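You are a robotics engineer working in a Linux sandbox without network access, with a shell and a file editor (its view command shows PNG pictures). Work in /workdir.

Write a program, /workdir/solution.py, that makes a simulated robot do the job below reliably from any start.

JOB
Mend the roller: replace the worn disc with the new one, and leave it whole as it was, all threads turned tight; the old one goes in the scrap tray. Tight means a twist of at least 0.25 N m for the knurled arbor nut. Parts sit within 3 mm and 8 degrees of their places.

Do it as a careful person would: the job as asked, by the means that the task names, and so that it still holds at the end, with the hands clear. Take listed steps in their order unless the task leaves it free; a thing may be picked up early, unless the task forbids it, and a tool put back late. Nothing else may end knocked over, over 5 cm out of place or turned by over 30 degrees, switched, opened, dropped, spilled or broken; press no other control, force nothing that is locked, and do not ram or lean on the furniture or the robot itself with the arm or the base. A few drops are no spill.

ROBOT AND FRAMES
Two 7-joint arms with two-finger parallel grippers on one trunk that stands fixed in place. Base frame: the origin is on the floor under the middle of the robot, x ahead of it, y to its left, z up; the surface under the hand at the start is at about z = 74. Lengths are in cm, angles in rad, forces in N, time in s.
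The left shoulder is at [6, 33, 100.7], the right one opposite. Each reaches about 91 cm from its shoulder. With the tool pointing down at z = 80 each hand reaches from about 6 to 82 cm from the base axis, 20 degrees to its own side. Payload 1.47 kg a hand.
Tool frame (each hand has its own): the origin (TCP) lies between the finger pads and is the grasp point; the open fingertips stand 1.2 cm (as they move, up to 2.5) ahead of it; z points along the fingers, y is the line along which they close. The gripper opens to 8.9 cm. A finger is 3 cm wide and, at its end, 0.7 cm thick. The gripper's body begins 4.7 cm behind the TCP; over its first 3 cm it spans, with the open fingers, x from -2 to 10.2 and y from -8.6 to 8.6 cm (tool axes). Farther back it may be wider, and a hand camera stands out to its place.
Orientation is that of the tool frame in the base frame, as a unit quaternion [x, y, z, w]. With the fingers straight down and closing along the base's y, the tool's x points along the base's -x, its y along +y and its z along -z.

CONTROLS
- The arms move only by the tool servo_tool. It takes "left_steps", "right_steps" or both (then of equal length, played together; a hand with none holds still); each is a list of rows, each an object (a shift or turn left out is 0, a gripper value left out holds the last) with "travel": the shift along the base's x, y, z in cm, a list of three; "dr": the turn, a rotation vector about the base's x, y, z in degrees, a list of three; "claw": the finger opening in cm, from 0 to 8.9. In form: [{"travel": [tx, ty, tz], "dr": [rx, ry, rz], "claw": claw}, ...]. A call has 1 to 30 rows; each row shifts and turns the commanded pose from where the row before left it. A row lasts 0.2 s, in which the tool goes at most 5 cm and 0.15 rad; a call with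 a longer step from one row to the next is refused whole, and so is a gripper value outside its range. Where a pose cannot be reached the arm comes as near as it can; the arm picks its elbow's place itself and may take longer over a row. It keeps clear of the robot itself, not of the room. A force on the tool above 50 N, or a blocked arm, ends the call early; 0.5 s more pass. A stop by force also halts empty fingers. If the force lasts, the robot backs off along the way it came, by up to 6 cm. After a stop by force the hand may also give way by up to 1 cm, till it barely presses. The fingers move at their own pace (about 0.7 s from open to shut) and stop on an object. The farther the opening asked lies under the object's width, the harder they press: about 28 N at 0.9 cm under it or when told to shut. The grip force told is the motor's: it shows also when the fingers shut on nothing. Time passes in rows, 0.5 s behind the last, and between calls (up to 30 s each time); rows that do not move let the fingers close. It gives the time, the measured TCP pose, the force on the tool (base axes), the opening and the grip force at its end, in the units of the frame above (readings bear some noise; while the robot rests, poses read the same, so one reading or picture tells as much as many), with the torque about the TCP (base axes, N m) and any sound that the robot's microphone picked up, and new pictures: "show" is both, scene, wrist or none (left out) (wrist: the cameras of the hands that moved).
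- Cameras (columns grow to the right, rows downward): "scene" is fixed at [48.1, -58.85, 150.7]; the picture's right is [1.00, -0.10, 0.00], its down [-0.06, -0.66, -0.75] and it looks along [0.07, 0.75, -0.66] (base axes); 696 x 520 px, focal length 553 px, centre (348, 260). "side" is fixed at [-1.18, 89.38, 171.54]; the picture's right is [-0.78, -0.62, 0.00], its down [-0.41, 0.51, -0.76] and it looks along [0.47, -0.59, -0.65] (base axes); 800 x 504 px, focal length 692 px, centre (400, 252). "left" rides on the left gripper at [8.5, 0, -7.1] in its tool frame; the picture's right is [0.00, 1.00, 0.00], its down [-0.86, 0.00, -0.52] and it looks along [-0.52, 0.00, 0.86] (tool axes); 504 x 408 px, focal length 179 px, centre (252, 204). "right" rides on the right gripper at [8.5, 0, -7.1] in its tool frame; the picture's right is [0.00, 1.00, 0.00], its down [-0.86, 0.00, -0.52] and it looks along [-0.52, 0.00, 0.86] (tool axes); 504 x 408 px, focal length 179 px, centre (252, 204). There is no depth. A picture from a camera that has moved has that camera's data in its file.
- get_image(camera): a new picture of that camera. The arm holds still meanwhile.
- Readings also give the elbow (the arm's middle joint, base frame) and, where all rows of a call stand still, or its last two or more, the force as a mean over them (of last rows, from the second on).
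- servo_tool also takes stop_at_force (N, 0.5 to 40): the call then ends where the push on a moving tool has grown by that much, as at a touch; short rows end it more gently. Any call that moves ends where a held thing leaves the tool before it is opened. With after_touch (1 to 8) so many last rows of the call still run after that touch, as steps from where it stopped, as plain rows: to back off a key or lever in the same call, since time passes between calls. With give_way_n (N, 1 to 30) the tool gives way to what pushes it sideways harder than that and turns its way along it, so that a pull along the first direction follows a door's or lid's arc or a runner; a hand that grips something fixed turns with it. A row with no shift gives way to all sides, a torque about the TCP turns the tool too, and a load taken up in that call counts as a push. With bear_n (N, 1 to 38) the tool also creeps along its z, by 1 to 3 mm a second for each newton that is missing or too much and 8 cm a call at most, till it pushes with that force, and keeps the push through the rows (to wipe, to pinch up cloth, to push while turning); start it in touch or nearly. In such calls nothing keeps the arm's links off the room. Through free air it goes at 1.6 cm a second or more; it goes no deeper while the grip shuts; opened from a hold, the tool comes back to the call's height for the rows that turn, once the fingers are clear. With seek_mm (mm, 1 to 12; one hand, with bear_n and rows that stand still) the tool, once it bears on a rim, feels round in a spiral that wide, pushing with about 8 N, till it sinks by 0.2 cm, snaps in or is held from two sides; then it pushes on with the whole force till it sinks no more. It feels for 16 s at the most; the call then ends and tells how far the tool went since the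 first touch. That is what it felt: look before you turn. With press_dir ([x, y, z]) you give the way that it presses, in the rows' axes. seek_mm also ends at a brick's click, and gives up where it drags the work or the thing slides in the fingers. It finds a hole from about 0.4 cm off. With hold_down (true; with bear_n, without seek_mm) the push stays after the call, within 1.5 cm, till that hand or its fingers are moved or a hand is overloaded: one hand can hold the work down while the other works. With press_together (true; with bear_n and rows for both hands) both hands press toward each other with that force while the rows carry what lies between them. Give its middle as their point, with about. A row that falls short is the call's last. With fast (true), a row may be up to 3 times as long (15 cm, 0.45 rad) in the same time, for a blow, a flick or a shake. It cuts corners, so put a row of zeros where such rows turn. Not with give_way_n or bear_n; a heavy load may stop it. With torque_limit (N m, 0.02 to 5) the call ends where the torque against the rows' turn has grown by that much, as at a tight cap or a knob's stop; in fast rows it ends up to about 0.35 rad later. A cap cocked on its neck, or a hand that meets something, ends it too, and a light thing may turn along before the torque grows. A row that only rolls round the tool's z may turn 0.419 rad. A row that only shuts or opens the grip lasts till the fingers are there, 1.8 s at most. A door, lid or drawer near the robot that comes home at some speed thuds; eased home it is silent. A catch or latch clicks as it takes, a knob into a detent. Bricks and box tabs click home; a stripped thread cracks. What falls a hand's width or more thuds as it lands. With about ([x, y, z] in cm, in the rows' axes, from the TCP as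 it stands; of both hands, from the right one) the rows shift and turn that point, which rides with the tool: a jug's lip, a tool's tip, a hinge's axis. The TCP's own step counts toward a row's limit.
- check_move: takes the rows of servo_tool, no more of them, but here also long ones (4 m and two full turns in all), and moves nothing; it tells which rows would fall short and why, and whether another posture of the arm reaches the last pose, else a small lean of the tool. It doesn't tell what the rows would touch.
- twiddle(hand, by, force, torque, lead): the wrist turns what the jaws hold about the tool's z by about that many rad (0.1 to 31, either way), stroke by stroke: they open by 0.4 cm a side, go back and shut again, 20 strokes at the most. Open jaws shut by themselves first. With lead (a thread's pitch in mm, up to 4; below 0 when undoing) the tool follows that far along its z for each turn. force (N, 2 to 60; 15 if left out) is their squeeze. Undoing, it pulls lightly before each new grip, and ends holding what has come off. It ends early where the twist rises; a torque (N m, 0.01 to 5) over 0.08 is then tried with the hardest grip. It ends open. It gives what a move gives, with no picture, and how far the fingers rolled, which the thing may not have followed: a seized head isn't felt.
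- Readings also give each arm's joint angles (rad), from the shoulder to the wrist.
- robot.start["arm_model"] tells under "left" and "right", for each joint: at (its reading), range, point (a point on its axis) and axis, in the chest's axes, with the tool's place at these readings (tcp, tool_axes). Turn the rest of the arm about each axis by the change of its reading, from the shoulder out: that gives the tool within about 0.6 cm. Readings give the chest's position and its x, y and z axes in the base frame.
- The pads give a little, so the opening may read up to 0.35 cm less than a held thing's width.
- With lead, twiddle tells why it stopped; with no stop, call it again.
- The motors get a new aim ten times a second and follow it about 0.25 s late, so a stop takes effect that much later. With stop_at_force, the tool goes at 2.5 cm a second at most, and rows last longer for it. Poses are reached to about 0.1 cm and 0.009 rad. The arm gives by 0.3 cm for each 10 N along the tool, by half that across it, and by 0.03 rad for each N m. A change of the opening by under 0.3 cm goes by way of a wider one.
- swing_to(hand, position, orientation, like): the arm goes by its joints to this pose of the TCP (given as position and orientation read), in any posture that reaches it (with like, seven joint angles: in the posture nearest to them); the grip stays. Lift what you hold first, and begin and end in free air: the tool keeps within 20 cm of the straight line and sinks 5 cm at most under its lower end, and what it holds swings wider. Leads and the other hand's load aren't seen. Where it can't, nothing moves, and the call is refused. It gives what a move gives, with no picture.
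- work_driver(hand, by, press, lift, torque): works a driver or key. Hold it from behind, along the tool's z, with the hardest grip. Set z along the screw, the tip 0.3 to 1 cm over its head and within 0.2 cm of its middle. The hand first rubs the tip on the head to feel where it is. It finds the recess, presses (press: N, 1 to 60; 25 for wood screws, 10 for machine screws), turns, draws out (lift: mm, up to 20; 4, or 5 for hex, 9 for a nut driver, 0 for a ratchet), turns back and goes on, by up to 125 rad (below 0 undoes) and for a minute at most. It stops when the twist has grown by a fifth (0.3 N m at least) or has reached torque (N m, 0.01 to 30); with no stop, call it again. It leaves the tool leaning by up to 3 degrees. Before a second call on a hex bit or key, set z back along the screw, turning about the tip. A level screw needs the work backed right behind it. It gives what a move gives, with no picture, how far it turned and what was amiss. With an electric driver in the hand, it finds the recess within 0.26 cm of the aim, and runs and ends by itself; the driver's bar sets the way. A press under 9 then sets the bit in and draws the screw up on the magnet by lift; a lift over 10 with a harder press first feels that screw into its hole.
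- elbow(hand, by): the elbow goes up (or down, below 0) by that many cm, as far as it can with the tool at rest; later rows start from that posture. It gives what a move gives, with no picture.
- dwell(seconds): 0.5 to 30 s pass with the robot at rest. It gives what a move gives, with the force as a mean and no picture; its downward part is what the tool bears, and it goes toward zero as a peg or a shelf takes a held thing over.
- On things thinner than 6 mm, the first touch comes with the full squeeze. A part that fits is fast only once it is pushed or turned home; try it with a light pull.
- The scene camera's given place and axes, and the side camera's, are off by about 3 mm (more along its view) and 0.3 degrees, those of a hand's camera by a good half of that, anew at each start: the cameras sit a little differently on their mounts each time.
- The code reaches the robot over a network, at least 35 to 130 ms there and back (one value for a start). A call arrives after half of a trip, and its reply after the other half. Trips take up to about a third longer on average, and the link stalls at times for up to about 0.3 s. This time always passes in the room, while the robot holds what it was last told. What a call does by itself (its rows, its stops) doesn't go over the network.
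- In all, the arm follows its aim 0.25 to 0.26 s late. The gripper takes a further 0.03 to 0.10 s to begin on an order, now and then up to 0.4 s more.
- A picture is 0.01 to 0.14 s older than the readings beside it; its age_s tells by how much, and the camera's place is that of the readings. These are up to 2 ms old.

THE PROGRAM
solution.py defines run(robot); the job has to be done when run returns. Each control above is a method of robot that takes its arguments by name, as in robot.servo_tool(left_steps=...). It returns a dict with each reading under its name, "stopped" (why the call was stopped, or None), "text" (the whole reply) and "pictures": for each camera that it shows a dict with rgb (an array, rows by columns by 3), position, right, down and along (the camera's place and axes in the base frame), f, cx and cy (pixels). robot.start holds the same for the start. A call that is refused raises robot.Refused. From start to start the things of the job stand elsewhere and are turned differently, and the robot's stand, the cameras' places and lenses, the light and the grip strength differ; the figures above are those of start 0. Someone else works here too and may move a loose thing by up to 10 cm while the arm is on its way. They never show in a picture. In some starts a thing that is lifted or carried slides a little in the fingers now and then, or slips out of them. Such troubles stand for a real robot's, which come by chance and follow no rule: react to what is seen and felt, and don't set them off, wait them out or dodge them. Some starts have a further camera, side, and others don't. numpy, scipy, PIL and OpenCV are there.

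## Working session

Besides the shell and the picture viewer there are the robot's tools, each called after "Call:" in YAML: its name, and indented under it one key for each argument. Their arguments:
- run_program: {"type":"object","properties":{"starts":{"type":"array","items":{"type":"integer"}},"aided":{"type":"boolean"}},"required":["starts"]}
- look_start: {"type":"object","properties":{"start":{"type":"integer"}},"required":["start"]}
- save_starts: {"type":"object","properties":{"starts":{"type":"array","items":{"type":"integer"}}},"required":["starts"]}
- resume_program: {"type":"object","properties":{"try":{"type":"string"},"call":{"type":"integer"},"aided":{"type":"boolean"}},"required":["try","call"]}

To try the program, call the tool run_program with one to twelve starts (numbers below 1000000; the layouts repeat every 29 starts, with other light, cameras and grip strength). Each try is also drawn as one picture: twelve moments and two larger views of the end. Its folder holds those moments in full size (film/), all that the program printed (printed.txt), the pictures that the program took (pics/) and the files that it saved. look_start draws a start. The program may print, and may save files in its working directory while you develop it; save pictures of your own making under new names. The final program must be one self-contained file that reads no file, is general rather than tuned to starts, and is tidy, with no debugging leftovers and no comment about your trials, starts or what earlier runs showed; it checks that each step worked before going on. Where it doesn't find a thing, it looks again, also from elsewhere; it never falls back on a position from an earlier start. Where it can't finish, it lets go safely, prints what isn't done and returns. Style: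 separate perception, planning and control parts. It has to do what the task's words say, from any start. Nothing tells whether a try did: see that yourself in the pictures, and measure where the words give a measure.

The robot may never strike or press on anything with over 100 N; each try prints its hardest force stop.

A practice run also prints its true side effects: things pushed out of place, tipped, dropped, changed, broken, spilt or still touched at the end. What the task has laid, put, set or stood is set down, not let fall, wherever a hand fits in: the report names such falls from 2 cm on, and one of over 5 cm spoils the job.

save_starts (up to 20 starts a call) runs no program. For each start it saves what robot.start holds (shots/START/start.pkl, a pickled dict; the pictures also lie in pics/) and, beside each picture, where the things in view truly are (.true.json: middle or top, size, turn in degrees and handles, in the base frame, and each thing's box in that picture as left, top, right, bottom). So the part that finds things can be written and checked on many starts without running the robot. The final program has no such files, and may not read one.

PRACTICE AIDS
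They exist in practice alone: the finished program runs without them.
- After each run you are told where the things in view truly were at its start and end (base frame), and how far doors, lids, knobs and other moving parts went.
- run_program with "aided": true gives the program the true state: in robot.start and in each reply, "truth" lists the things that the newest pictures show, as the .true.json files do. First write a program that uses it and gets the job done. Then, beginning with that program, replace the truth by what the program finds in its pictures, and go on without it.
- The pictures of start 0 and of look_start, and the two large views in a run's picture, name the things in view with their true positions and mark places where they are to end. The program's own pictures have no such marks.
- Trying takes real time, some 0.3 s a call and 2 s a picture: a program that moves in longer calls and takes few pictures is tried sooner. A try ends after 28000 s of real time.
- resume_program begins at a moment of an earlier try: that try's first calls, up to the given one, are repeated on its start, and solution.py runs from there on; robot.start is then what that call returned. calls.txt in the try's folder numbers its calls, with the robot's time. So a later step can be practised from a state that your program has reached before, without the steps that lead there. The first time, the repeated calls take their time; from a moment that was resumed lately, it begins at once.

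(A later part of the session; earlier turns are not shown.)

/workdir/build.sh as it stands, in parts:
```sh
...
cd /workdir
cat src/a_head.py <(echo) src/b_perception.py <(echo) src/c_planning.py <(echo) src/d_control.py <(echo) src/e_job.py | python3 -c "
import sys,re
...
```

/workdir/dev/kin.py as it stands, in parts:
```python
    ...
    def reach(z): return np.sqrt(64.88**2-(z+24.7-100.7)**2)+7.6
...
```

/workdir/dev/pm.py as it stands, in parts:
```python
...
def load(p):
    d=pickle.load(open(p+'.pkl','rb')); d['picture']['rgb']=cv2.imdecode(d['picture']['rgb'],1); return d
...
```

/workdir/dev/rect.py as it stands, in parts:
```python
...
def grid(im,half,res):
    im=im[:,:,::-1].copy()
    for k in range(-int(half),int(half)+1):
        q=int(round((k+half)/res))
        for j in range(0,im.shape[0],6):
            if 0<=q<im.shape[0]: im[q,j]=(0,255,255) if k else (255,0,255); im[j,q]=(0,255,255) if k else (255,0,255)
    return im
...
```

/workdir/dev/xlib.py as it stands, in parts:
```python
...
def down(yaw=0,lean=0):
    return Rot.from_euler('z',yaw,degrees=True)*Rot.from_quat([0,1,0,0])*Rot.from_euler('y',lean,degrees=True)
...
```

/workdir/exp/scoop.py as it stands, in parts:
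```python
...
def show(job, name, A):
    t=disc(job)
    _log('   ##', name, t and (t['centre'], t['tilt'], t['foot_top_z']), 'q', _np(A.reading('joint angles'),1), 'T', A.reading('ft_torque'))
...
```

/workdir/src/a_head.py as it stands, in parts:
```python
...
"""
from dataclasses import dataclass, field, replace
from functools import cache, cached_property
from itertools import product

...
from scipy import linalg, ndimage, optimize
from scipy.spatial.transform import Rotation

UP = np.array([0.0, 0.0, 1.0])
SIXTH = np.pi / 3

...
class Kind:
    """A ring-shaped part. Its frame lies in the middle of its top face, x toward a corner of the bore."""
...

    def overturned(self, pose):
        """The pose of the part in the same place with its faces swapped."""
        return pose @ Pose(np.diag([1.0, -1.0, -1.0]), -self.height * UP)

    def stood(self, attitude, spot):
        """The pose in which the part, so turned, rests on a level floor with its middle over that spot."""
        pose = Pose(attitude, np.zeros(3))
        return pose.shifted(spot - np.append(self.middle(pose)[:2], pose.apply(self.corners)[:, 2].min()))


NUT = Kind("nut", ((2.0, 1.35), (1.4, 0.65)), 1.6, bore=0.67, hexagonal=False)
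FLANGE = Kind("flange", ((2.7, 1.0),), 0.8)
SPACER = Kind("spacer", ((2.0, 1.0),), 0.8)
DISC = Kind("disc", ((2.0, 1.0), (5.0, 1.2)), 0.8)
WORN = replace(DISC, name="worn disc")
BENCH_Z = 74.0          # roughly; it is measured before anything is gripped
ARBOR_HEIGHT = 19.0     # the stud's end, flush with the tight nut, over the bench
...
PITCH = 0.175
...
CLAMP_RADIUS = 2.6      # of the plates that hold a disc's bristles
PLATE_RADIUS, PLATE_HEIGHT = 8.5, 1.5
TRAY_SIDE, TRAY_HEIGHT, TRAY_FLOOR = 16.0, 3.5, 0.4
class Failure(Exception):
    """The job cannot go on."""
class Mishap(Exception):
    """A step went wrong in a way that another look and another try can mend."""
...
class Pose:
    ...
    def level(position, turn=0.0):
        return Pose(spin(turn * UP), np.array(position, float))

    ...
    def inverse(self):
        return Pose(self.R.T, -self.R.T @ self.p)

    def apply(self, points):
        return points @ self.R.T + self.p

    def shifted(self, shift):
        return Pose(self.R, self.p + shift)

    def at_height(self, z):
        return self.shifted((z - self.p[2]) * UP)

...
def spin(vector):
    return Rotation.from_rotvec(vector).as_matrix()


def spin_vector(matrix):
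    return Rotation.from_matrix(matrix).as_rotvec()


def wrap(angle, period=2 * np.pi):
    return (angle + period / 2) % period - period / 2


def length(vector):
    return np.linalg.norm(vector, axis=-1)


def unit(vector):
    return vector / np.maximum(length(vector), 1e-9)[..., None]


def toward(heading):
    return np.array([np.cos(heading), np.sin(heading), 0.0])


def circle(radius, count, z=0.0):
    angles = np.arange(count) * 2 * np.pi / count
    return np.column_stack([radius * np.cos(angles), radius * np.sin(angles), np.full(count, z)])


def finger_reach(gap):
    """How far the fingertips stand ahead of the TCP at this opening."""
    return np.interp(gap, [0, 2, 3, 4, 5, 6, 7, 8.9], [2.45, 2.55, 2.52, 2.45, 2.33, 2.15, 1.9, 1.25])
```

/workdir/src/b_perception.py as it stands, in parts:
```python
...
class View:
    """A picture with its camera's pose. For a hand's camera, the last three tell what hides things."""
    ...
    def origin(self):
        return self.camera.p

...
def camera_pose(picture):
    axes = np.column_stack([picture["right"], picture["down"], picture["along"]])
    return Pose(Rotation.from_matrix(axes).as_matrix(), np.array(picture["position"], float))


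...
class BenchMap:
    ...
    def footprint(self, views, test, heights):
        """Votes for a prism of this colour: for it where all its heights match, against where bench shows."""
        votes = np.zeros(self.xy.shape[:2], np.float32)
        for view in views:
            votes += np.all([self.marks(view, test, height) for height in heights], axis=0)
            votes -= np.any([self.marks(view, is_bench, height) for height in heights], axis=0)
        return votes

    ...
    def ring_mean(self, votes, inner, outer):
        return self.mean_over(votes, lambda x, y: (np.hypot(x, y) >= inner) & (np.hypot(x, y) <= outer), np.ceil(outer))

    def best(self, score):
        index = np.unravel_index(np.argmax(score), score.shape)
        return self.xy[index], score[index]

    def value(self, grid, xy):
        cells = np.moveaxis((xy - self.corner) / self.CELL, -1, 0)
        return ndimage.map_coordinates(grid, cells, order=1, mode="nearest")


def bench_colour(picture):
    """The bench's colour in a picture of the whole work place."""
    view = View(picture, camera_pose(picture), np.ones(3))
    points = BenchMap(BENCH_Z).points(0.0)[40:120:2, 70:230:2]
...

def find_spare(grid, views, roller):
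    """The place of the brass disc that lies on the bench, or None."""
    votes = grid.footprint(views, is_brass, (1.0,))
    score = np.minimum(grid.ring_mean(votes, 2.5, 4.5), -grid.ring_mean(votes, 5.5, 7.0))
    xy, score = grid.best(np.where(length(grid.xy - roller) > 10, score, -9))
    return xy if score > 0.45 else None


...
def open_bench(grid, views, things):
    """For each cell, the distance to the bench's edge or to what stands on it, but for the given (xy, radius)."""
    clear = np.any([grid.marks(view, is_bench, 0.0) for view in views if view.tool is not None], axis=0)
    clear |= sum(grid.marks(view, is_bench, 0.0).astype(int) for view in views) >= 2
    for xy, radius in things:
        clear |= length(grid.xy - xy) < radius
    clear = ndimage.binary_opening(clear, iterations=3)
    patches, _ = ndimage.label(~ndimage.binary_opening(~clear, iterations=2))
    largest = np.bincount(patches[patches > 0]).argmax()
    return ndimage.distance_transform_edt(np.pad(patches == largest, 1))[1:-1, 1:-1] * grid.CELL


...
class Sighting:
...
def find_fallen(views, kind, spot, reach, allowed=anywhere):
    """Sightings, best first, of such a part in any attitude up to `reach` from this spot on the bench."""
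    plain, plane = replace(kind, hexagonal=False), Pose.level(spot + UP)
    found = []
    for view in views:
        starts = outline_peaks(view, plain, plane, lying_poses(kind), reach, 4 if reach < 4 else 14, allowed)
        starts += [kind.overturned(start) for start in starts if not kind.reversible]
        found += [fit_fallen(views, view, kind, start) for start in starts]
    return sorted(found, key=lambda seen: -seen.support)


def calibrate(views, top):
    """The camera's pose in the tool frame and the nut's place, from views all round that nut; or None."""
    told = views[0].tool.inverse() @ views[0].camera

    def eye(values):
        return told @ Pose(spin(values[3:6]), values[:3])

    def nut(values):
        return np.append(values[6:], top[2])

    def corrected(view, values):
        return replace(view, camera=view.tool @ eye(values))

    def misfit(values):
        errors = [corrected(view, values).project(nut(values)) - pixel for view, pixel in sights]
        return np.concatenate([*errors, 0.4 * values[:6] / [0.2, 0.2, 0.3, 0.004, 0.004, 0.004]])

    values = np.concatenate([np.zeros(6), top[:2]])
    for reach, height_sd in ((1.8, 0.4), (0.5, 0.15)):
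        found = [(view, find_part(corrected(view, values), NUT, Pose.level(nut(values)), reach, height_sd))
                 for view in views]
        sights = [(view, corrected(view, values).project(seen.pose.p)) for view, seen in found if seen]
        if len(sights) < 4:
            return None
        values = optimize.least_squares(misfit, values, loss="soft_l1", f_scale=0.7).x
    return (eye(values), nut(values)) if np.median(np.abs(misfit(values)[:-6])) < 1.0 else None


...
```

```bash
cd /workdir && python3 - <<'E'
p='src/a_head.py'; s=open(p).read()
s=s.replace("from itertools import product","from itertools import combinations, product")
s=s.replace("from dataclasses import dataclass","from contextlib import suppress\nfrom dataclasses import dataclass")
s=s.replace("from scipy.spatial.transform import Rotation","from scipy.spatial.transform import Rotation, Slerp")
s=s.replace("PLATE_RADIUS, PLATE_HEIGHT = 8.5, 1.5","BRUSH_TOP, BRUSH_THICKNESS = -1.0, 1.2\nPLATE_SIDE, PLATE_HEIGHT = 12.0, 1.5")
s=s.replace('''DISC = Kind("disc", ((2.0, 1.0), (5.0, 1.2)), 0.8)''','''DISC = Kind("disc", ((2.0, HUB_HEIGHT), (5.0, BRUSH_THICKNESS)), 0.8)''')
s=s.replace("BRUSH_TOP, BRUSH_THICKNESS = -1.0, 1.2\n","")
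s=s.replace('''NUT = Kind("nut"''','''HUB_HEIGHT, BRUSH_THICKNESS = 1.0, 1.2
NUT = Kind("nut"''')
s=s.replace('''        return pose.shifted(spot - np.append(self.middle(pose)[:2], pose.apply(self.corners)[:, 2].min()))''','''        return pose.shifted(spot - np.append(self.middle(pose)[:2], self.levels(pose)[0]))''')
s=s.replace('''    def overturned(self, pose):''','''    def levels(self, pose):
        """The heights of its lowest and its highest point."""
        heights = pose.apply(self.corners)[:, 2]
        return heights.min(), heights.max()

    def overturned(self, pose):''')
s=s.replace("pose @ Pose(np.diag([1.0, -1.0, -1.0]), -self.height * UP)","pose @ Pose(DOWNWARD, -self.height * UP)")
s=s.replace("SIXTH = np.pi / 3","DOWNWARD = np.diag([1.0, -1.0, -1.0])   # half a turn about x\nSIXTH = np.pi / 3")
open(p,'w').write(s)

p='src/b_perception.py'; s=open(p).read()
s=s.replace('''        return ndimage.map_coordinates(grid, cells, order=1, mode="nearest")
''','''        return ndimage.map_coordinates(grid, cells, order=1, mode="nearest")

    def test(self, marked):
        """A function that tells of places whether they lie on marked cells."""
        return lambda xy: self.value(marked.astype(np.float32), xy) > 0.5
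''')
s=s.replace('''def find_spare(grid''','''def find_plate(grid, views, centre):
    """The pose of the top of the roller's square plate, by the directions in which its corners show."""
    offsets = (grid.xy - centre) @ [1, 1j]
    corners = (np.abs(offsets) > 0.52 * PLATE_SIDE) & (np.abs(offsets) < 0.71 * PLATE_SIDE)
    votes = grid.footprint(views, is_blue, (0.2, PLATE_HEIGHT - 0.2))
    return Pose.level([*centre, grid.z + PLATE_HEIGHT], np.angle(-np.sum((votes * offsets ** 4)[corners])) / 4)


def find_spare(grid''')
s=s.replace('''    """For each cell, the distance to the bench's edge or to what stands on it, but for the given (xy, radius)."""''','''    """For each cell, how far it lies inside the bench that is seen to be bare but for the given (xy, radius)."""''')
s=s.replace('''    largest = np.bincount(patches[patches > 0]).argmax()
    return ndimage.distance_transform_edt(np.pad(patches == largest, 1))[1:-1, 1:-1] * grid.CELL''','''    clear = np.pad(patches == np.bincount(patches[patches > 0]).argmax(), 1)
    return (ndimage.distance_transform_edt(clear) - ndimage.distance_transform_edt(~clear))[1:-1, 1:-1] * grid.CELL''')
s=s.replace('''def calibrate(views''','''def spot_fallen(grid, view, kind, possible, nooks):
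    """Sightings from afar of such a part on the possible cells; those with bare bench all round count more."""
    bare = grid.ring_mean(grid.marks(view, is_bench, 0.0).astype(np.float32), kind.extent + 1.0, kind.extent + 2.5)
    under = np.append(view.origin[:2], grid.z)
    return [Sighting(seen.pose, seen.support + credit)
            for cells, credit in ((bare > 0.8, 2.5), ((bare <= 0.8) & ((bare > 0.45) | nooks), 0.0))
            for seen in find_fallen([view], kind, under, 35.0, grid.test(cells & possible))]


def calibrate(views''')
s=s.replace("reach, 4 if reach < 4 else 14, allowed)","reach, 4 if reach < 4 else 8, allowed)")
open(p,'w').write(s)
E
cat > src/c_planning.py <<'E'

# -------------------------------------------------------------------------------- planning

SHOULDERS = {"left": np.array([6.0, 33.0, 100.7]), "right": np.array([6.0, -33.0, 100.7])}
ARM_SPAN, WRIST_OUT, WRIST_UP = 64.75, 7.6, 24.7    # shoulder to wrist; wrist to TCP with the fingers down
CRAMPED = 22.0          # a hand keeps this far from its shoulder and ahead of the trunk
HEADINGS = np.linspace(-2.3, 2.3, 23)               # the wrist's range, as against the shoulder's bearing
HOVER = 9.0             # the TCP's height over the bench at which a held part clears the tray
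OPEN = 8.9
ON_ARBOR, IN_HAND, ON_BENCH, ASKEW, LOST = "on the arbor", "in the hand", "on the bench", "askew", "lost"

# A disc on its back is too wide for the fingers. One fingertip goes under its brush and tips it up; it is
# then held by the edge and laid over. The fingertip's stations are (distance short of the middle, height).
SHOVEL_GAP, SHOVEL_CANT = 3.2, np.pi / 4
SCOOP = ((6.2, 0.2), (3.9, 0.6), (3.5, 1.6), (2.9, 2.8), (2.0, 4.5), (1.0, 6.1))
LAY = ((2.3, 6.0), (2.6, 4.0), (3.4, 2.2), (3.8, 0.75), (7.0, 0.75))


def hand_pose(position, heading, slant=0.0, cant=0.0):
    """Fingers down with the camera's side toward `heading`; a slant raises that side, a cant lowers the +y finger."""
    return Pose(spin(heading * UP) @ DOWNWARD @ spin([cant, slant, 0.0]), np.array(position, float))


@cache
def hand_hull(gap):
    """Points on the fingers, the gripper's body, the camera and the wrist, in the tool frame."""
    half = gap / 2
    boxes = (((-1.5, 1.5), (half, half + 0.7), (0.5, finger_reach(gap))),
             ((-1.5, 1.5), (half, half + 1.7), (-2.5, 0.5)),
             ((-2.0, 2.0), (0.0, half + 4.2), (-7.0, -2.5)),
             ((-2.7, 11.0), (0.0, 2.5), (-12.0, -4.3)),
             ((-7.0, 0.0), (0.0, 3.0), (-13.0, -6.0)),
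             ((-4.0, 4.0), (0.0, 6.0), (-18.0, -7.0)),
             ((-7.0, 7.0), (0.0, 7.0), (-33.0, -18.0)))
    points = np.array([point for box in boxes
                       for point in product(*(np.linspace(low, high, int((high - low) / 3) + 2) for low, high in box))])
    return np.vstack([points, points * [1, -1, 1]])


def forearm_hull(side, hand):
    """Points under the forearm, which rises from the wrist toward the elbow."""
    wrist = hand.apply(-WRIST_UP * UP)
    along = unit(SHOULDERS[side] + 25.0 * UP - wrist)
    return np.vstack([wrist + distance * along + circle(5.0, 6, -4.0) for distance in (8.0, 16.0, 24.0)])


def bearing(side, position):
    """The direction from the shoulder; as a heading, it leaves the wrist in the middle of its range."""
    return np.arctan2(position[1] - SHOULDERS[side][1], position[0] - SHOULDERS[side][0])


def reach_left(side, xy, z):
    """How much farther out than this a hand with its fingers down could go at that height."""
    rise = z + WRIST_UP - SHOULDERS[side][2]
    return np.sqrt(ARM_SPAN ** 2 - rise ** 2) + WRIST_OUT - length(xy[..., :2] - SHOULDERS[side][:2])


def overreach(side, hand):
    """How much too far out a hand of any attitude is."""
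    upright = hand.apply(-WRIST_UP * UP) - WRIST_UP * UP
    return max(WRIST_OUT * (1 + hand.R[2, 2]) - reach_left(side, upright, upright[2]), 0.0)


def within_reach(side, hand):
    """The pose, shifted toward the shoulder or away from it as far as the arm needs."""
    outward = max(CRAMPED - length((hand.p - SHOULDERS[side])[:2]), 0.0) - overreach(side, hand)
    return hand.shifted(outward * toward(bearing(side, hand.p)) + [max(CRAMPED - hand.p[0], 0.0), 0.0, 0.0])


def rest_pose(side):
    position = [30.0, np.sign(SHOULDERS[side][1]) * 38.0, BENCH_Z + 38.0]
    return hand_pose(position, bearing(side, position))


def survey_poses():
    """Poses high over the bench from which the hands' cameras look across it."""
    for x, y in ((42.0, 12.0), (52.0, 35.0)):
        for side in SHOULDERS:
            position = [x, np.sign(SHOULDERS[side][1]) * y, BENCH_Z + 38.0]
            for offset in (2.2, -2.2):
                yield side, hand_pose(position, bearing(side, position) + offset)


def arch(heights):
    """The lowest line without dips that passes over these evenly spaced heights."""
    places = np.arange(len(heights))
    return np.max([np.interp(places, pair, heights[list(pair)], left=0.0, right=0.0)
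                   for pair in combinations(places, 2)], axis=0)


# A grip is the pose of a held part in the tool frame.

def grip_height(kind, top):
    """The TCP's height for gripping an upright part whose top face is at `top`."""
    return top - kind.grip_depth + finger_reach(2 * kind.radius)


def pinch(way, overlap):
    """The grip on the edge of a disc's brush; the hub is on the side `way` of the tool's y."""
    place = [0.0, way * (HUB_HEIGHT + BRUSH_THICKNESS / 2), finger_reach(BRUSH_THICKNESS) + DISC.extent - overlap]
    return Pose(spin([-way * np.pi / 2, 0.0, 0.0]), np.array(place))


def is_pinch(grip):
    return abs(grip.R[1, 2]) > 0.7


def grip_width(kind, grip):
    return BRUSH_THICKNESS if is_pinch(grip) else 2 * kind.radius


def grips(kind):
    """Ways to hold a part: a disc by its hub or its edge, the others across their rim at any angle."""
    tips = finger_reach(2 * kind.radius)
    if kind.has_brush:
        return [Pose(DOWNWARD, (tips - kind.grip_depth) * UP), pinch(1, 1.0), pinch(-1, 1.0)]
    centred = Pose.level(kind.steps[0][1] / 2 * UP)
    return [Pose(spin([0.0, angle, 0.0]) @ DOWNWARD, np.array([x, 0.0, tips - depth])) @ centred
            for angle in np.arange(32) * np.pi / 16 for x in (-1.1, 0.0, 1.1) for depth in (0.3, 0.8)]


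def levelling(grip):
    """The slant and the cant with which a hand on the bench brings its load nearest to upright."""
    axis = grip.R[:, 2]
    if is_pinch(grip):
        return 0.0, -np.sign(axis[1]) * SHOVEL_CANT
    return np.clip(np.arctan2(axis[0], -axis[2]), -0.5, 0.9), 0.0


def shovel_path(spot, heading, cant, stations):
    """The poses of a canted hand whose lower fingertip passes the stations for a disc over this spot."""
    hand = hand_pose(spot, heading, cant=cant)
    tip = hand.R @ [0.0, np.sign(cant) * SHOVEL_GAP / 2, finger_reach(SHOVEL_GAP)]
    ahead = toward(heading + np.sign(cant) * np.pi / 2)
    return [hand.shifted(height * UP - short * ahead - tip) for short, height in stations]


def set_down_path(kind, grip, spot, heading):
    """The hand's pose at which its load touches down on this spot, and those by which it then withdraws."""
    slant, cant = levelling(grip)
    if cant:
        return shovel_path(spot, heading, cant, LAY)
    hand = kind.stood(hand_pose(spot, heading, slant).R @ grip.R, spot) @ grip.inverse()
    return [hand.shifted(max(spot[2] - hand.apply(hand_hull(2 * kind.radius))[:, 2].min(), 0.0) * UP)]


@dataclass
class Plan:
    """A hand's poses at a part on the bench, with its opening there and the grip that it gets."""
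    path: list
    opening: float
    grip: Pose = None
    cost: float = 0.0


def direct_grasps(kind, pose):
    """Plans to take a part as it lies, which cost the more the less they allow it to be righted."""
    floor = kind.levels(pose)[0]
    for face in [pose, kind.overturned(pose)][:1 + kind.reversible]:
        steepest = np.arctan2(face.R[2, 1], face.R[2, 0])
        for grip in grips(kind):
            width = grip_width(kind, grip)
            left_over = (hand_pose(np.zeros(3), 0.0, *levelling(grip)) @ grip).tilt
            for turn in steepest + np.arange(16) * np.pi / 8:
                hand = face @ Pose.level(np.zeros(3), turn) @ grip.inverse()
                lean = np.pi - hand.tilt
                if lean < 1.0 and hand.apply(hand_hull(width))[:, 2].min() > floor + 0.1:
                    cost = 3.0 * max(left_over - 0.4, 0.0) + 0.5 * (lean + left_over) + 2.0 * abs(hand.R[2, 1])
                    cost += 0.4 * abs(kind.middle(grip)[0]) - 0.3 * (finger_reach(width) - kind.middle(grip)[2])
                    yield Plan([hand.shifted(-2.5 * hand.R[:, 2]), hand], width + 2.0, grip, cost)


def scoops(kind, pose):
    """Plans to take a disc that lies on its back, from the sides where its brush stands off the floor."""
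    floor, rim = kind.levels(pose)[0], pose.apply(circle(kind.extent, 48, -HUB_HEIGHT))
    for heading, way in product(np.arange(24) * np.pi / 12, (1, -1)):
        ahead = toward(heading + way * np.pi / 2)
        edge = rim[np.argmin(rim @ ahead)]
        raised = edge[2] - HUB_HEIGHT - floor
        if raised > -0.15:
            spot = np.append((edge + kind.extent * ahead)[:2], floor + max(raised, 0.0))
            yield Plan(shovel_path(spot, heading, way * SHOVEL_CANT, SCOOP), SHOVEL_GAP, pinch(way, 0.4), abs(raised))


@dataclass(eq=False)
class Part:
    kind: Kind
    pose: Pose          # where it was last seen or put
    where: str
    seat: float = None  # the height of its top face in the whole roller
    missed: list = field(default_factory=list)      # places at which the fingers have found nothing

    @property
    def place(self):
        return self.kind.middle(self.pose)[:2]


@dataclass(frozen=True)
class Block:
    """An upright obstacle: a rectangle round the pose of its top, widened by a radius."""
    top: Pose
    radius: float
    half_sides: tuple = (0.0, 0.0)

    def beside(self, points):
        """How far the points lie outside it, seen from above."""
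        outside = np.abs((points[..., :2] - self.top.p[:2]) @ self.top.R[:2, :2]) - self.half_sides
        return length(np.maximum(outside, 0.0)) + np.minimum(outside.max(axis=-1), 0.0) - self.radius

    def room(self, points):
        return np.maximum(self.beside(points), points[:, 2] - self.top.p[2]).min()


@dataclass
class Layout:
    """What is known of the work place, and where the hands may go in it."""
    arbor: np.ndarray           # the stud's end
    plate: Pose
    tray: Pose
    parts: list
    grid: BenchMap
    open_map: np.ndarray
    blocked: list = field(default_factory=list)
    axis_places: list = field(default_factory=list)
    hexagon_turns: list = field(default_factory=list)

    @property
    def bench(self):
        return self.arbor[2] - ARBOR_HEIGHT

    def nearest_side(self, xy):
        return max(SHOULDERS, key=lambda side: reach_left(side, xy, self.bench))

    def reaches(self, side, xy):
        uncramped = min(xy[0], length(xy[:2] - SHOULDERS[side][:2])) > CRAMPED
        return uncramped and reach_left(side, xy, self.bench + HOVER) > 0.7

    def side_for(self, xy):
        """The side that works at the arbor if it reaches this place too, else the one that does better."""
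        sides = [self.nearest_side(self.arbor), *SHOULDERS]
        return next((side for side in sides if self.reaches(side, xy)), self.nearest_side(xy))

    def mapped(self, points):
        """How far the points lie inside the bench that is known to be open."""
        return self.grid.value(self.open_map, points[:, :2])

    # The arbor

    @property
    def travel_height(self):
        """The TCP's height at which a held part passes over the stud."""
        heights = self.arbor[2] + np.arange(4.4, 6.05, 0.1)
        reached = reach_left(self.nearest_side(self.arbor), self.arbor, heights) > 0.05
        return heights[reached].max(initial=heights[0])

    def note_axis(self, pose):
        """Takes in the pose that a part had on the arbor."""
        self.axis_places.append(pose.p[:2])
        self.arbor = np.append(np.median(self.axis_places, axis=0), self.arbor[2])

    @property
    def hexagon_turn(self):
        turns = np.array(self.hexagon_turns)
        middle = min(turns, key=lambda turn: np.abs(wrap(turns - turn, SIXTH)).sum())
        return middle + np.median(wrap(turns - middle, SIXTH))

    def arbor_hand(self, z, offset=0.0):
        return hand_pose([*self.arbor[:2], z], bearing(self.nearest_side(self.arbor), self.arbor) + offset)

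    def threading_hand(self, kind, grip, top, twist):
        """The hand's pose that brings the held part, level and in line with the arbor, to the height `top`."""
        turn = (self.arbor_hand(top) @ grip).turn
        if kind.hexagonal:
            turn += wrap(self.hexagon_turn - turn, SIXTH)
        return Pose.level([*self.arbor[:2], top], turn + twist) @ grip.inverse()

    # Keeping clear

    def blocks(self, but=None):
        """The obstacles on the bench, leaving out the given part."""
        stack = min([part.seat - part.kind.height for part in self.parts if part.seat and part.where != ON_ARBOR],
                    default=self.arbor[2])
        stud, half = Pose.level(self.arbor), TRAY_SIDE / 2
        blocks = [Block(stud, 1.3), Block(stud.at_height(stack), DISC.extent + 0.3),
                  Block(self.plate, 0.2, (PLATE_SIDE / 2, PLATE_SIDE / 2))]
        blocks += [Block(self.tray @ Pose.level(half * toward(turn) + (TRAY_HEIGHT - TRAY_FLOOR) * UP, turn), 0.6,
                         (0.0, half)) for turn in np.arange(4) * np.pi / 2]
        blocks += [Block(Pose.level([*part.place, part.kind.levels(part.pose)[1]]), part.kind.extent)
                   for part in self.parts if part.where in (ON_BENCH, ASKEW) and part is not but]
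        return blocks + [Block(Pose.level([*xy, self.bench + TRAY_HEIGHT]), 3.0) for xy in self.blocked]

    def clear_heights(self, hands, hull, margin):
        """For each of these poses, the least height of the TCP at which the hull keeps this margin."""
        blocks, heights = self.blocks(), []
        for hand in hands:
            points = hand.at_height(0.0).apply(hull)
            tops = np.max([np.where(block.beside(points) < margin, block.top.p[2], self.bench) for block in blocks],
                          axis=0)
            tops[(self.mapped(points) < 0.0) & (points[:, 0] > self.arbor[0])] = self.travel_height
            heights.append((tops + margin - points[:, 2]).max())
        return np.array(heights)

    def low_course(self, side, course, hull):
        """The poses of a course, at the least heights at which the hull passes over everything on the way."""
        ceiling = self.travel_height + max(hull[:, 2].max() - 4.5, 0.0)
        heights = np.maximum(self.clear_heights(course, hull, 2.5), self.bench + HOVER)
        heights[-1] = max(heights[-1], course[-1].p[2])
        heights = np.minimum(heights, ceiling)
        heights[0] = max(heights[0], course[0].p[2])
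        return [within_reach(side, hand.at_height(z)) for hand, z in zip(course, arch(heights))]

    def ranked(self, side, plans, part, attempt=0):
        """(room, plan) for each plan, best first; later attempts favour other headings."""
        blocks, favoured = self.blocks(part), (0.0, 1.3, -1.3, 2.2, -2.2)[attempt % 5]
        rated = []
        for plan in plans:
            first = plan.path[0]
            swept = np.vstack([hand.apply(hand_hull(plan.opening)) for hand in plan.path] + [forearm_hull(side, first)])
            room = min(block.room(swept) for block in blocks)
            mapped = self.mapped(swept[swept[:, 0] > first.p[0] - 3.0]).min()
            offset = wrap(first.turn - bearing(side, first.p))
            strain = 10.0 * max(abs(offset) - HEADINGS[-1] - 0.05, 0.0) + 2.0 * overreach(side, first)
            merit = min(room, 3.0) + 4.0 * min(room - 0.5, 0.0) + 0.4 * (min(mapped, 3.0) - abs(offset - favoured))
            rated.append((merit - strain - plan.cost, room, plan))
        return [entry[1:] for entry in sorted(rated, key=lambda entry: -entry[0])]

    # Taking up and setting down

    def upright_grasp(self, side, part, attempt=0):
        """The room and the plan for taking a part that lies flat, with the fingers straight down."""
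        position = [*part.place, grip_height(part.kind, part.pose.p[2])]
        plans = [Plan([hand_pose(position, heading)], 2 * part.kind.radius + 2.0)
                 for heading in bearing(side, position) + HEADINGS]
        return self.ranked(side, plans, part, attempt)[0]

    def regrasps(self, side, part, attempt):
        """Plans, best first, to take a part that lies askew."""
        on_its_back = part.kind.has_brush and part.pose.tilt > 2.45
        plans = (scoops if on_its_back else direct_grasps)(part.kind, part.pose)
        return [plan for room, plan in self.ranked(side, plans, part, attempt) if room > -0.2]

    def set_downs(self, side, part, grip, spot):
        """Plans, best first, to set a held part down on this spot."""
        opening = SHOVEL_GAP if is_pinch(grip) else part.kind.opening
        plans = [Plan(set_down_path(part.kind, grip, spot, heading), opening)
                 for heading in bearing(side, spot) + HEADINGS]
        return [plan for _, plan in self.ranked(side, plans, part)]

    def free_spot(self, sides, part, near):
        """A spot on the bench, not far from `near` and with room round it, that all these hands reach."""
        xy = self.grid.xy
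        room = np.min([block.beside(xy) for block in self.blocks(part)], axis=0)
        usable = (room > 6.5) & (length(xy - self.arbor[:2]) > 16.0) & (length(xy - self.tray.p[:2]) > TRAY_SIDE / 2)
        for side in sides:
            usable &= reach_left(side, xy, self.bench + HOVER) > 3.0
            usable &= np.minimum(xy[..., 0], length(xy - SHOULDERS[side][:2])) > CRAMPED + 5.0
        cost = length(xy - near) + 1.5 * np.maximum(13.0 - self.open_map, 0.0) + 1.5 * np.maximum(10.0 - room, 0.0)
        cost += 1.5 * np.maximum(np.abs(xy[..., 0] - self.arbor[0] + 10.0) - 9.0, 0.0)
        cost += 100 * (self.open_map < part.kind.extent + 1.0)
        if not usable.any():
            raise Failure("there is no free place on the bench")
        return np.append(self.grid.best(np.where(usable, -cost, -np.inf))[0], self.bench)

    def tray_spot(self, side):
        """The spot nearest to the tray's middle at which this hand can lay a disc in it, or None."""
        shift = toward(bearing(side, self.tray.p)) * min(reach_left(side, self.tray.p, self.bench + HOVER) - 0.8, 0.0)
        return self.tray.p + shift if np.abs(shift @ self.tray.R).max() < 1.9 else None

    def over_tray(self, xy):
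        return np.abs((xy - self.tray.p[:2]) @ self.tray.R[:2, :2]).max() < TRAY_SIDE / 2 - 0.5

    def in_tray(self, part):
        return self.over_tray(part.place) and part.kind.levels(part.pose)[1] < self.bench + TRAY_HEIGHT

    # Lost parts

    def unclaimed(self, part):
        """The cells on which the part is not to be mistaken for the roller or for another part."""
        alike = [other.place for other in self.parts if other is not part and other.where in (ON_BENCH, ASKEW)
                 and (other.kind is part.kind or part.kind in (NUT, FLANGE))]
        cells = length(self.grid.xy - self.arbor[:2]) > DISC.extent
        return np.all([cells] + [length(self.grid.xy - xy) > 2.5 for xy in alike], axis=0)

    @property
    def nooks(self):
        """The cells at the plate and the tray, where a part has little bare bench round it."""
        return np.minimum(length(self.grid.xy - self.arbor[:2]), length(self.grid.xy - self.tray.p[:2])) < 11.0

    def vantages(self, part):
        """Poses from which to look for a lost part: over its last place, then ever farther round the roller."""
        stops = [(part.place, 1.5), (part.place, -1.5)]
        for radius, count in ((17.0, 6), (40.0, 10)):
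            ring = self.arbor + circle(radius, count)
            ring = ring[self.mapped(ring) > 5.0, :2]
            stops += [(xy, 0.0) for xy in ring[np.argsort(length(ring - part.place))]]
        sides = [self.side_for(xy) for xy, _ in stops]
        return [(side, hand_pose([*xy, self.travel_height], bearing(side, xy) + offset))
                for side, (xy, offset) in zip(sides, stops)]

    def leads(self, part, sightings):
        """The places that are worth a close look, likeliest first."""
        if not sightings:
            return []
        places = np.array([part.kind.middle(seen.pose)[:2] for seen in sightings])
        merits = np.array([seen.support for seen in sightings]) - 0.04 * length(places - part.place)
        merits -= 2.0 * (self.mapped(places) < 3.0)
        return [places[index] for index in np.argsort(-merits) if merits[index] > 0.5]

    def close_poses(self, side, xy, kind):
        """Three poses, as low as there is room for, from which the hand's camera sees this place."""
        hands = [hand_pose(np.append(xy, 0.0) - 2.5 * toward(heading), heading)
                 for heading in bearing(side, xy) + np.array([1.8, 0.0, -1.8])]
        heights = np.maximum(self.clear_heights(hands, hand_hull(OPEN), 1.5), self.bench + 2 * kind.extent + 3.5)
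        return [hand.at_height(z) for hand, z in zip(hands, heights)]

    def credence(self, part, seen):
        """A close sighting's support, raised where nothing else could have been taken for the part."""
        place = part.kind.middle(seen.pose)[None]
        room = min(self.mapped(place)[0], *(block.beside(place)[0] for block in self.blocks(part)))
        misses = sum(length(place[0, :2] - xy) < 2.0 for xy in part.missed)
        return seen.support + 1.8 * (room > part.kind.extent + 1.5) - 1.0 * misses

    def note_fallen(self, part, pose):
        """Takes in the pose in which a lost part is seen, and whether it can be picked up as it lies."""
        kind = part.kind
        if kind.reversible and pose.tilt > np.pi / 2:
            pose = kind.overturned(pose)
        place, lowest = kind.middle(pose)[:2], kind.levels(pose)[0]
        floor = self.tray.p[2] if self.over_tray(place) else self.bench
        tops = [block.top.p[2] for block in self.blocks(part) if block.beside(place) < 0.0]
        rest = max([floor] + [top for top in tops if top < lowest + 0.7])
        lean = np.cross(pose.R[:, 2], np.sign(pose.R[2, 2]) * UP)
        attitude = spin(lean * (length(lean) < 0.07)) @ pose.R
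        part.pose = kind.stood(attitude, np.append(place, rest if lowest < rest + 0.7 else lowest))
        side = self.side_for(place)
        flat = part.pose.tilt < 0.01 and kind.levels(part.pose)[0] < floor + 0.1
        handy = flat and self.reaches(side, place) and self.upright_grasp(side, part)[0] > 0.6
        part.where = ON_BENCH if handy else ASKEW
E
cat > src/d_control.py <<'E'

# --------------------------------------------------------------------------------- control

def rows_along(poses, step, eased=False):
    """Rows that lead through the poses, none longer than `step` or turning too far."""
    places, turns = np.array([pose.p for pose in poses]), Rotation.from_matrix([pose.R for pose in poses])
    efforts = np.maximum(length(np.diff(places, axis=0)) / step, (turns[1:] * turns[:-1].inv()).magnitude() / 0.14)
    marks = np.append(0.0, np.cumsum(efforts + 1e-6))
    shares = np.linspace(0.0, 1.0, int(np.ceil(max(marks[-1], 1.0) * (1.5 if eased else 1.0))) + 1)
    times = marks[-1] * (shares * shares * (3 - 2 * shares) if eased else shares)
    places = np.column_stack([np.interp(times, marks, column) for column in places.T])
    return rows_between([Pose(*pair) for pair in zip(Slerp(marks, turns)(times).as_matrix(), places)])


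def rows_between(poses):
    return [{"travel": (after.p - before.p).tolist(), "dr": np.degrees(spin_vector(after.R @ before.R.T)).tolist()}
            for before, after in zip(poses, poses[1:])]


class Rig:
    """The robot, its newest readings and its fixed cameras."""

    def __init__(self, robot):
        self.robot, self.readings = robot, robot.start
        self.balances = {camera: bench_colour(picture) for camera, picture in robot.start["pictures"].items()}

    def call(self, control, **arguments):
        try:
            return getattr(self.robot, control)(**arguments)
        except self.robot.Refused as refusal:
            raise Mishap(f"{control} was refused: {refusal}") from None

    def do(self, control, **arguments):
        """Runs a control that gives readings; returns why it was stopped, if it was."""
        self.readings = self.call(control, **arguments)
        return self.readings["stopped"] or ""

    def picture(self, camera):
        return self.call("get_image", camera=camera)["pictures"][camera]

    def fixed_views(self, pictures=None):
        cameras = [camera for camera in self.balances if camera not in SHOULDERS]
        pictures = pictures or {camera: self.picture(camera) for camera in cameras}
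        return [View(pictures[camera], camera_pose(pictures[camera]), self.balances[camera]) for camera in cameras]


class Arm:
    """One arm with its hand, its camera and the part that it holds."""

    def __init__(self, rig, side):
        self.rig, self.side = rig, side
        start = rig.robot.start
        model = start["arm_model"][side]
        self.wrist_sense = -np.sign(np.dot(model["axis"][-1], model["tool_axes"][2]))
        self.eye = self.pose.inverse() @ camera_pose(start["pictures"][side])
        self.load = self.grip = None

    def reading(self, name):
        return np.array(self.rig.readings[f"{self.side}_{name}"], float)

    @property
    def pose(self):
        return Pose(Rotation.from_quat(self.reading("orientation")).as_matrix(), self.reading("position"))

    @property
    def gap(self):
        return float(self.reading("finger_gap"))

    @property
    def load_pose(self):
        return self.pose @ self.grip

    def hull(self, opening):
        """Points on the hand and its load, in the tool frame, for a move during which it goes to this opening."""
        parts = [hand_hull(round(self.gap, 1)), hand_hull(opening or round(self.gap, 1))]
        return np.vstack(parts + [self.grip.apply(self.load.kind.corners)] if self.load else parts)

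    def view(self, picture):
        return View(picture, self.pose @ self.eye, self.rig.balances[self.side], self.pose, self.gap)

    def look(self):
        self.check_load(self.rig.do("dwell", seconds=0.5))
        return self.view(self.rig.picture(self.side))

    def check_load(self, stopped):
        if self.load and ("left the tool" in stopped or self.gap < grip_width(self.load.kind, self.grip) - 0.7):
            name = self.load.kind.name
            self.release(LOST)
            raise Mishap(f"the {name} slipped out of the fingers")

    # Moves

    def play(self, rows, **options):
        """Runs the rows; tells whether they ran to their end."""
        for first in range(0, len(rows), 30):
            stopped = self.rig.do("servo_tool", **{f"{self.side}_steps": rows[first:first + 30]}, **options)
            self.check_load(stopped)
            if stopped:
                return False
        return True

    def course(self, goal):
        """Poses from the measured one to the goal, rolling the way that keeps the wrist in its range."""
        start = self.pose
        wrist = self.wrist_sense * self.reading("joint angles")[-1]
        swing = wrap(bearing(self.side, goal.p) - bearing(self.side, start.p))
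        roll = wrap(wrist + goal.turn - start.turn - swing) - wrist + swing
        lean = spin_vector(spin(-roll * UP) @ goal.R @ start.R.T)
        return [Pose(spin(share * roll * UP) @ spin(share * lean) @ start.R, start.p + share * (goal.p - start.p))
                for share in np.linspace(0.0, 1.0, 15)]

    def can_follow(self, path):
        """Asks the robot whether the arm reaches all along a path that it enters from above."""
        poses = self.course(within_reach(self.side, path[0].shifted(HOVER * UP)))[::2] + path
        return "every row is in reach" in self.rig.call("check_move", **{f"{self.side}_steps": rows_between(poses)})["text"]

    def move_along(self, poses, opening=None):
        """A move through free air."""
        rows = rows_along([self.pose, *poses], 3.0 if self.load else 4.5, eased=True)
        if opening is not None:
            rows[0]["claw"] = float(opening)
        if not self.play(rows) or length(self.pose.p - poses[-1].p) > 1.2:
            raise Mishap(f"the {self.side} hand did not get to where it was sent")

    def move(self, goal, opening=None):
        self.move_along(self.course(goal)[1:], opening)

    def approach(self, goal, step=0.5, guard=5.0):
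        """A slow move that stops at a touch; tells whether it got there."""
        return self.play(rows_along([self.pose, goal], step), stop_at_force=guard)

    def lower_to(self, goal):
        if not self.approach(goal) or length(self.pose.p - goal.p) > 0.8:
            raise Mishap(f"the {self.side} hand met something on its way down")

    def follow(self, path):
        """Slow moves through these poses; a touch just over one of them raises the rest of the path."""
        raised = 0.0
        for pose in path:
            goal = pose.shifted(raised * UP)
            if length(self.pose.p - goal.p) > 2.0:
                self.approach(goal.shifted(unit(self.pose.p - goal.p)), step=0.4, guard=6.0)
            if not self.approach(goal, step=0.15, guard=6.0):
                raised += self.pose.p[2] - goal.p[2] + 0.1
                self.rise(0.1)
            if length(self.pose.p - goal.p) > 0.9:
                raise Mishap(f"the {self.side} hand met something on its way")

    def settle(self, goal):
        for _ in range(2):
            if length((self.pose.p - goal.p)[:2]) > 0.08:
                self.approach(goal, step=0.05)

    def rise(self, by):
        self.approach(self.pose.shifted(by * UP), guard=10.0)

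    def feel_down(self, expected, beyond):
        """Lowers the hand past the expected pose till it touches; tells whether it did."""
        if self.pose.p[2] > expected.p[2] + 1.0 and not self.approach(expected.shifted(0.6 * UP), guard=4.0):
            self.rise(0.5)
        return not self.approach(expected.shifted(-beyond * UP), step=0.1, guard=4.0)

    def slide(self, by, step=0.3):
        """Moves a part along the arbor, easing off side loads; tells whether it went all the way."""
        goal, stops = self.pose.p[2] + by, 0
        while np.sign(by) * (goal - self.pose.p[2]) > 0.12 and stops < 3:
            side_load = self.reading("force")[:2]
            ease = np.clip(0.02 * side_load, -0.1, 0.1) * (length(side_load) > 1.5)
            height = self.pose.p[2]
            travel = np.append(ease, np.clip(goal - height, -2.0, 2.0))
            count = int(np.ceil(abs(travel[2]) / step))
            ended = self.play([{"travel": (travel / count).tolist()}] * count, stop_at_force=8.0)
            stops += not ended or abs(self.pose.p[2] - height) < 0.5 * abs(travel[2])
        return stops < 3

    # The fingers

    def set_fingers(self, opening):
        self.play([{"claw": float(opening)}])

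    def take(self, part, grip):
        """Shuts the fingers on the part with their full force, but so that they stop short if it is not there."""
        width = grip_width(part.kind, grip)
        self.set_fingers(max(width - 1.4, 0.0))
        if abs(self.gap - width + 0.05) > 0.35:
            self.set_fingers(width + 2.0)
            part.where = LOST
            part.missed.append(part.place)
            raise Mishap(f"the fingers did not close on the {part.kind.name}")
        self.load, self.grip, part.where = part, grip, IN_HAND
        part.missed.clear()

    def take_upright(self, part):
        """Takes a part that stands between the fingers, which centre it as they shut."""
        grip = self.pose.inverse() @ part.pose
        self.take(part, Pose(grip.R, grip.p * [1, 0, 1]))

    def release(self, where):
        part, self.load = self.load, None
        part.pose, part.where = self.load_pose, where
        self.set_fingers(SHOVEL_GAP if is_pinch(self.grip) else part.kind.opening)

    def twiddle(self, rise, torque):
        """Turns the nut up or down its thread by that height, or till it stops; tells if the torque was reached."""
        way, goal = -float(np.sign(rise)), self.pose.p[2] + rise
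        for _ in range(4):
            by = way * np.clip(abs(goal - self.pose.p[2]) / PITCH * 2 * np.pi, 4.0, 31.0)
            stopped = self.rig.do("twiddle", hand=self.side, by=float(by), force=20, torque=torque,
                                  lead=way * 10 * PITCH)
            if stopped or way * (self.pose.p[2] - goal) < 0.1:
                break
        return "torque" in stopped
E
```

```text
(no output)
```

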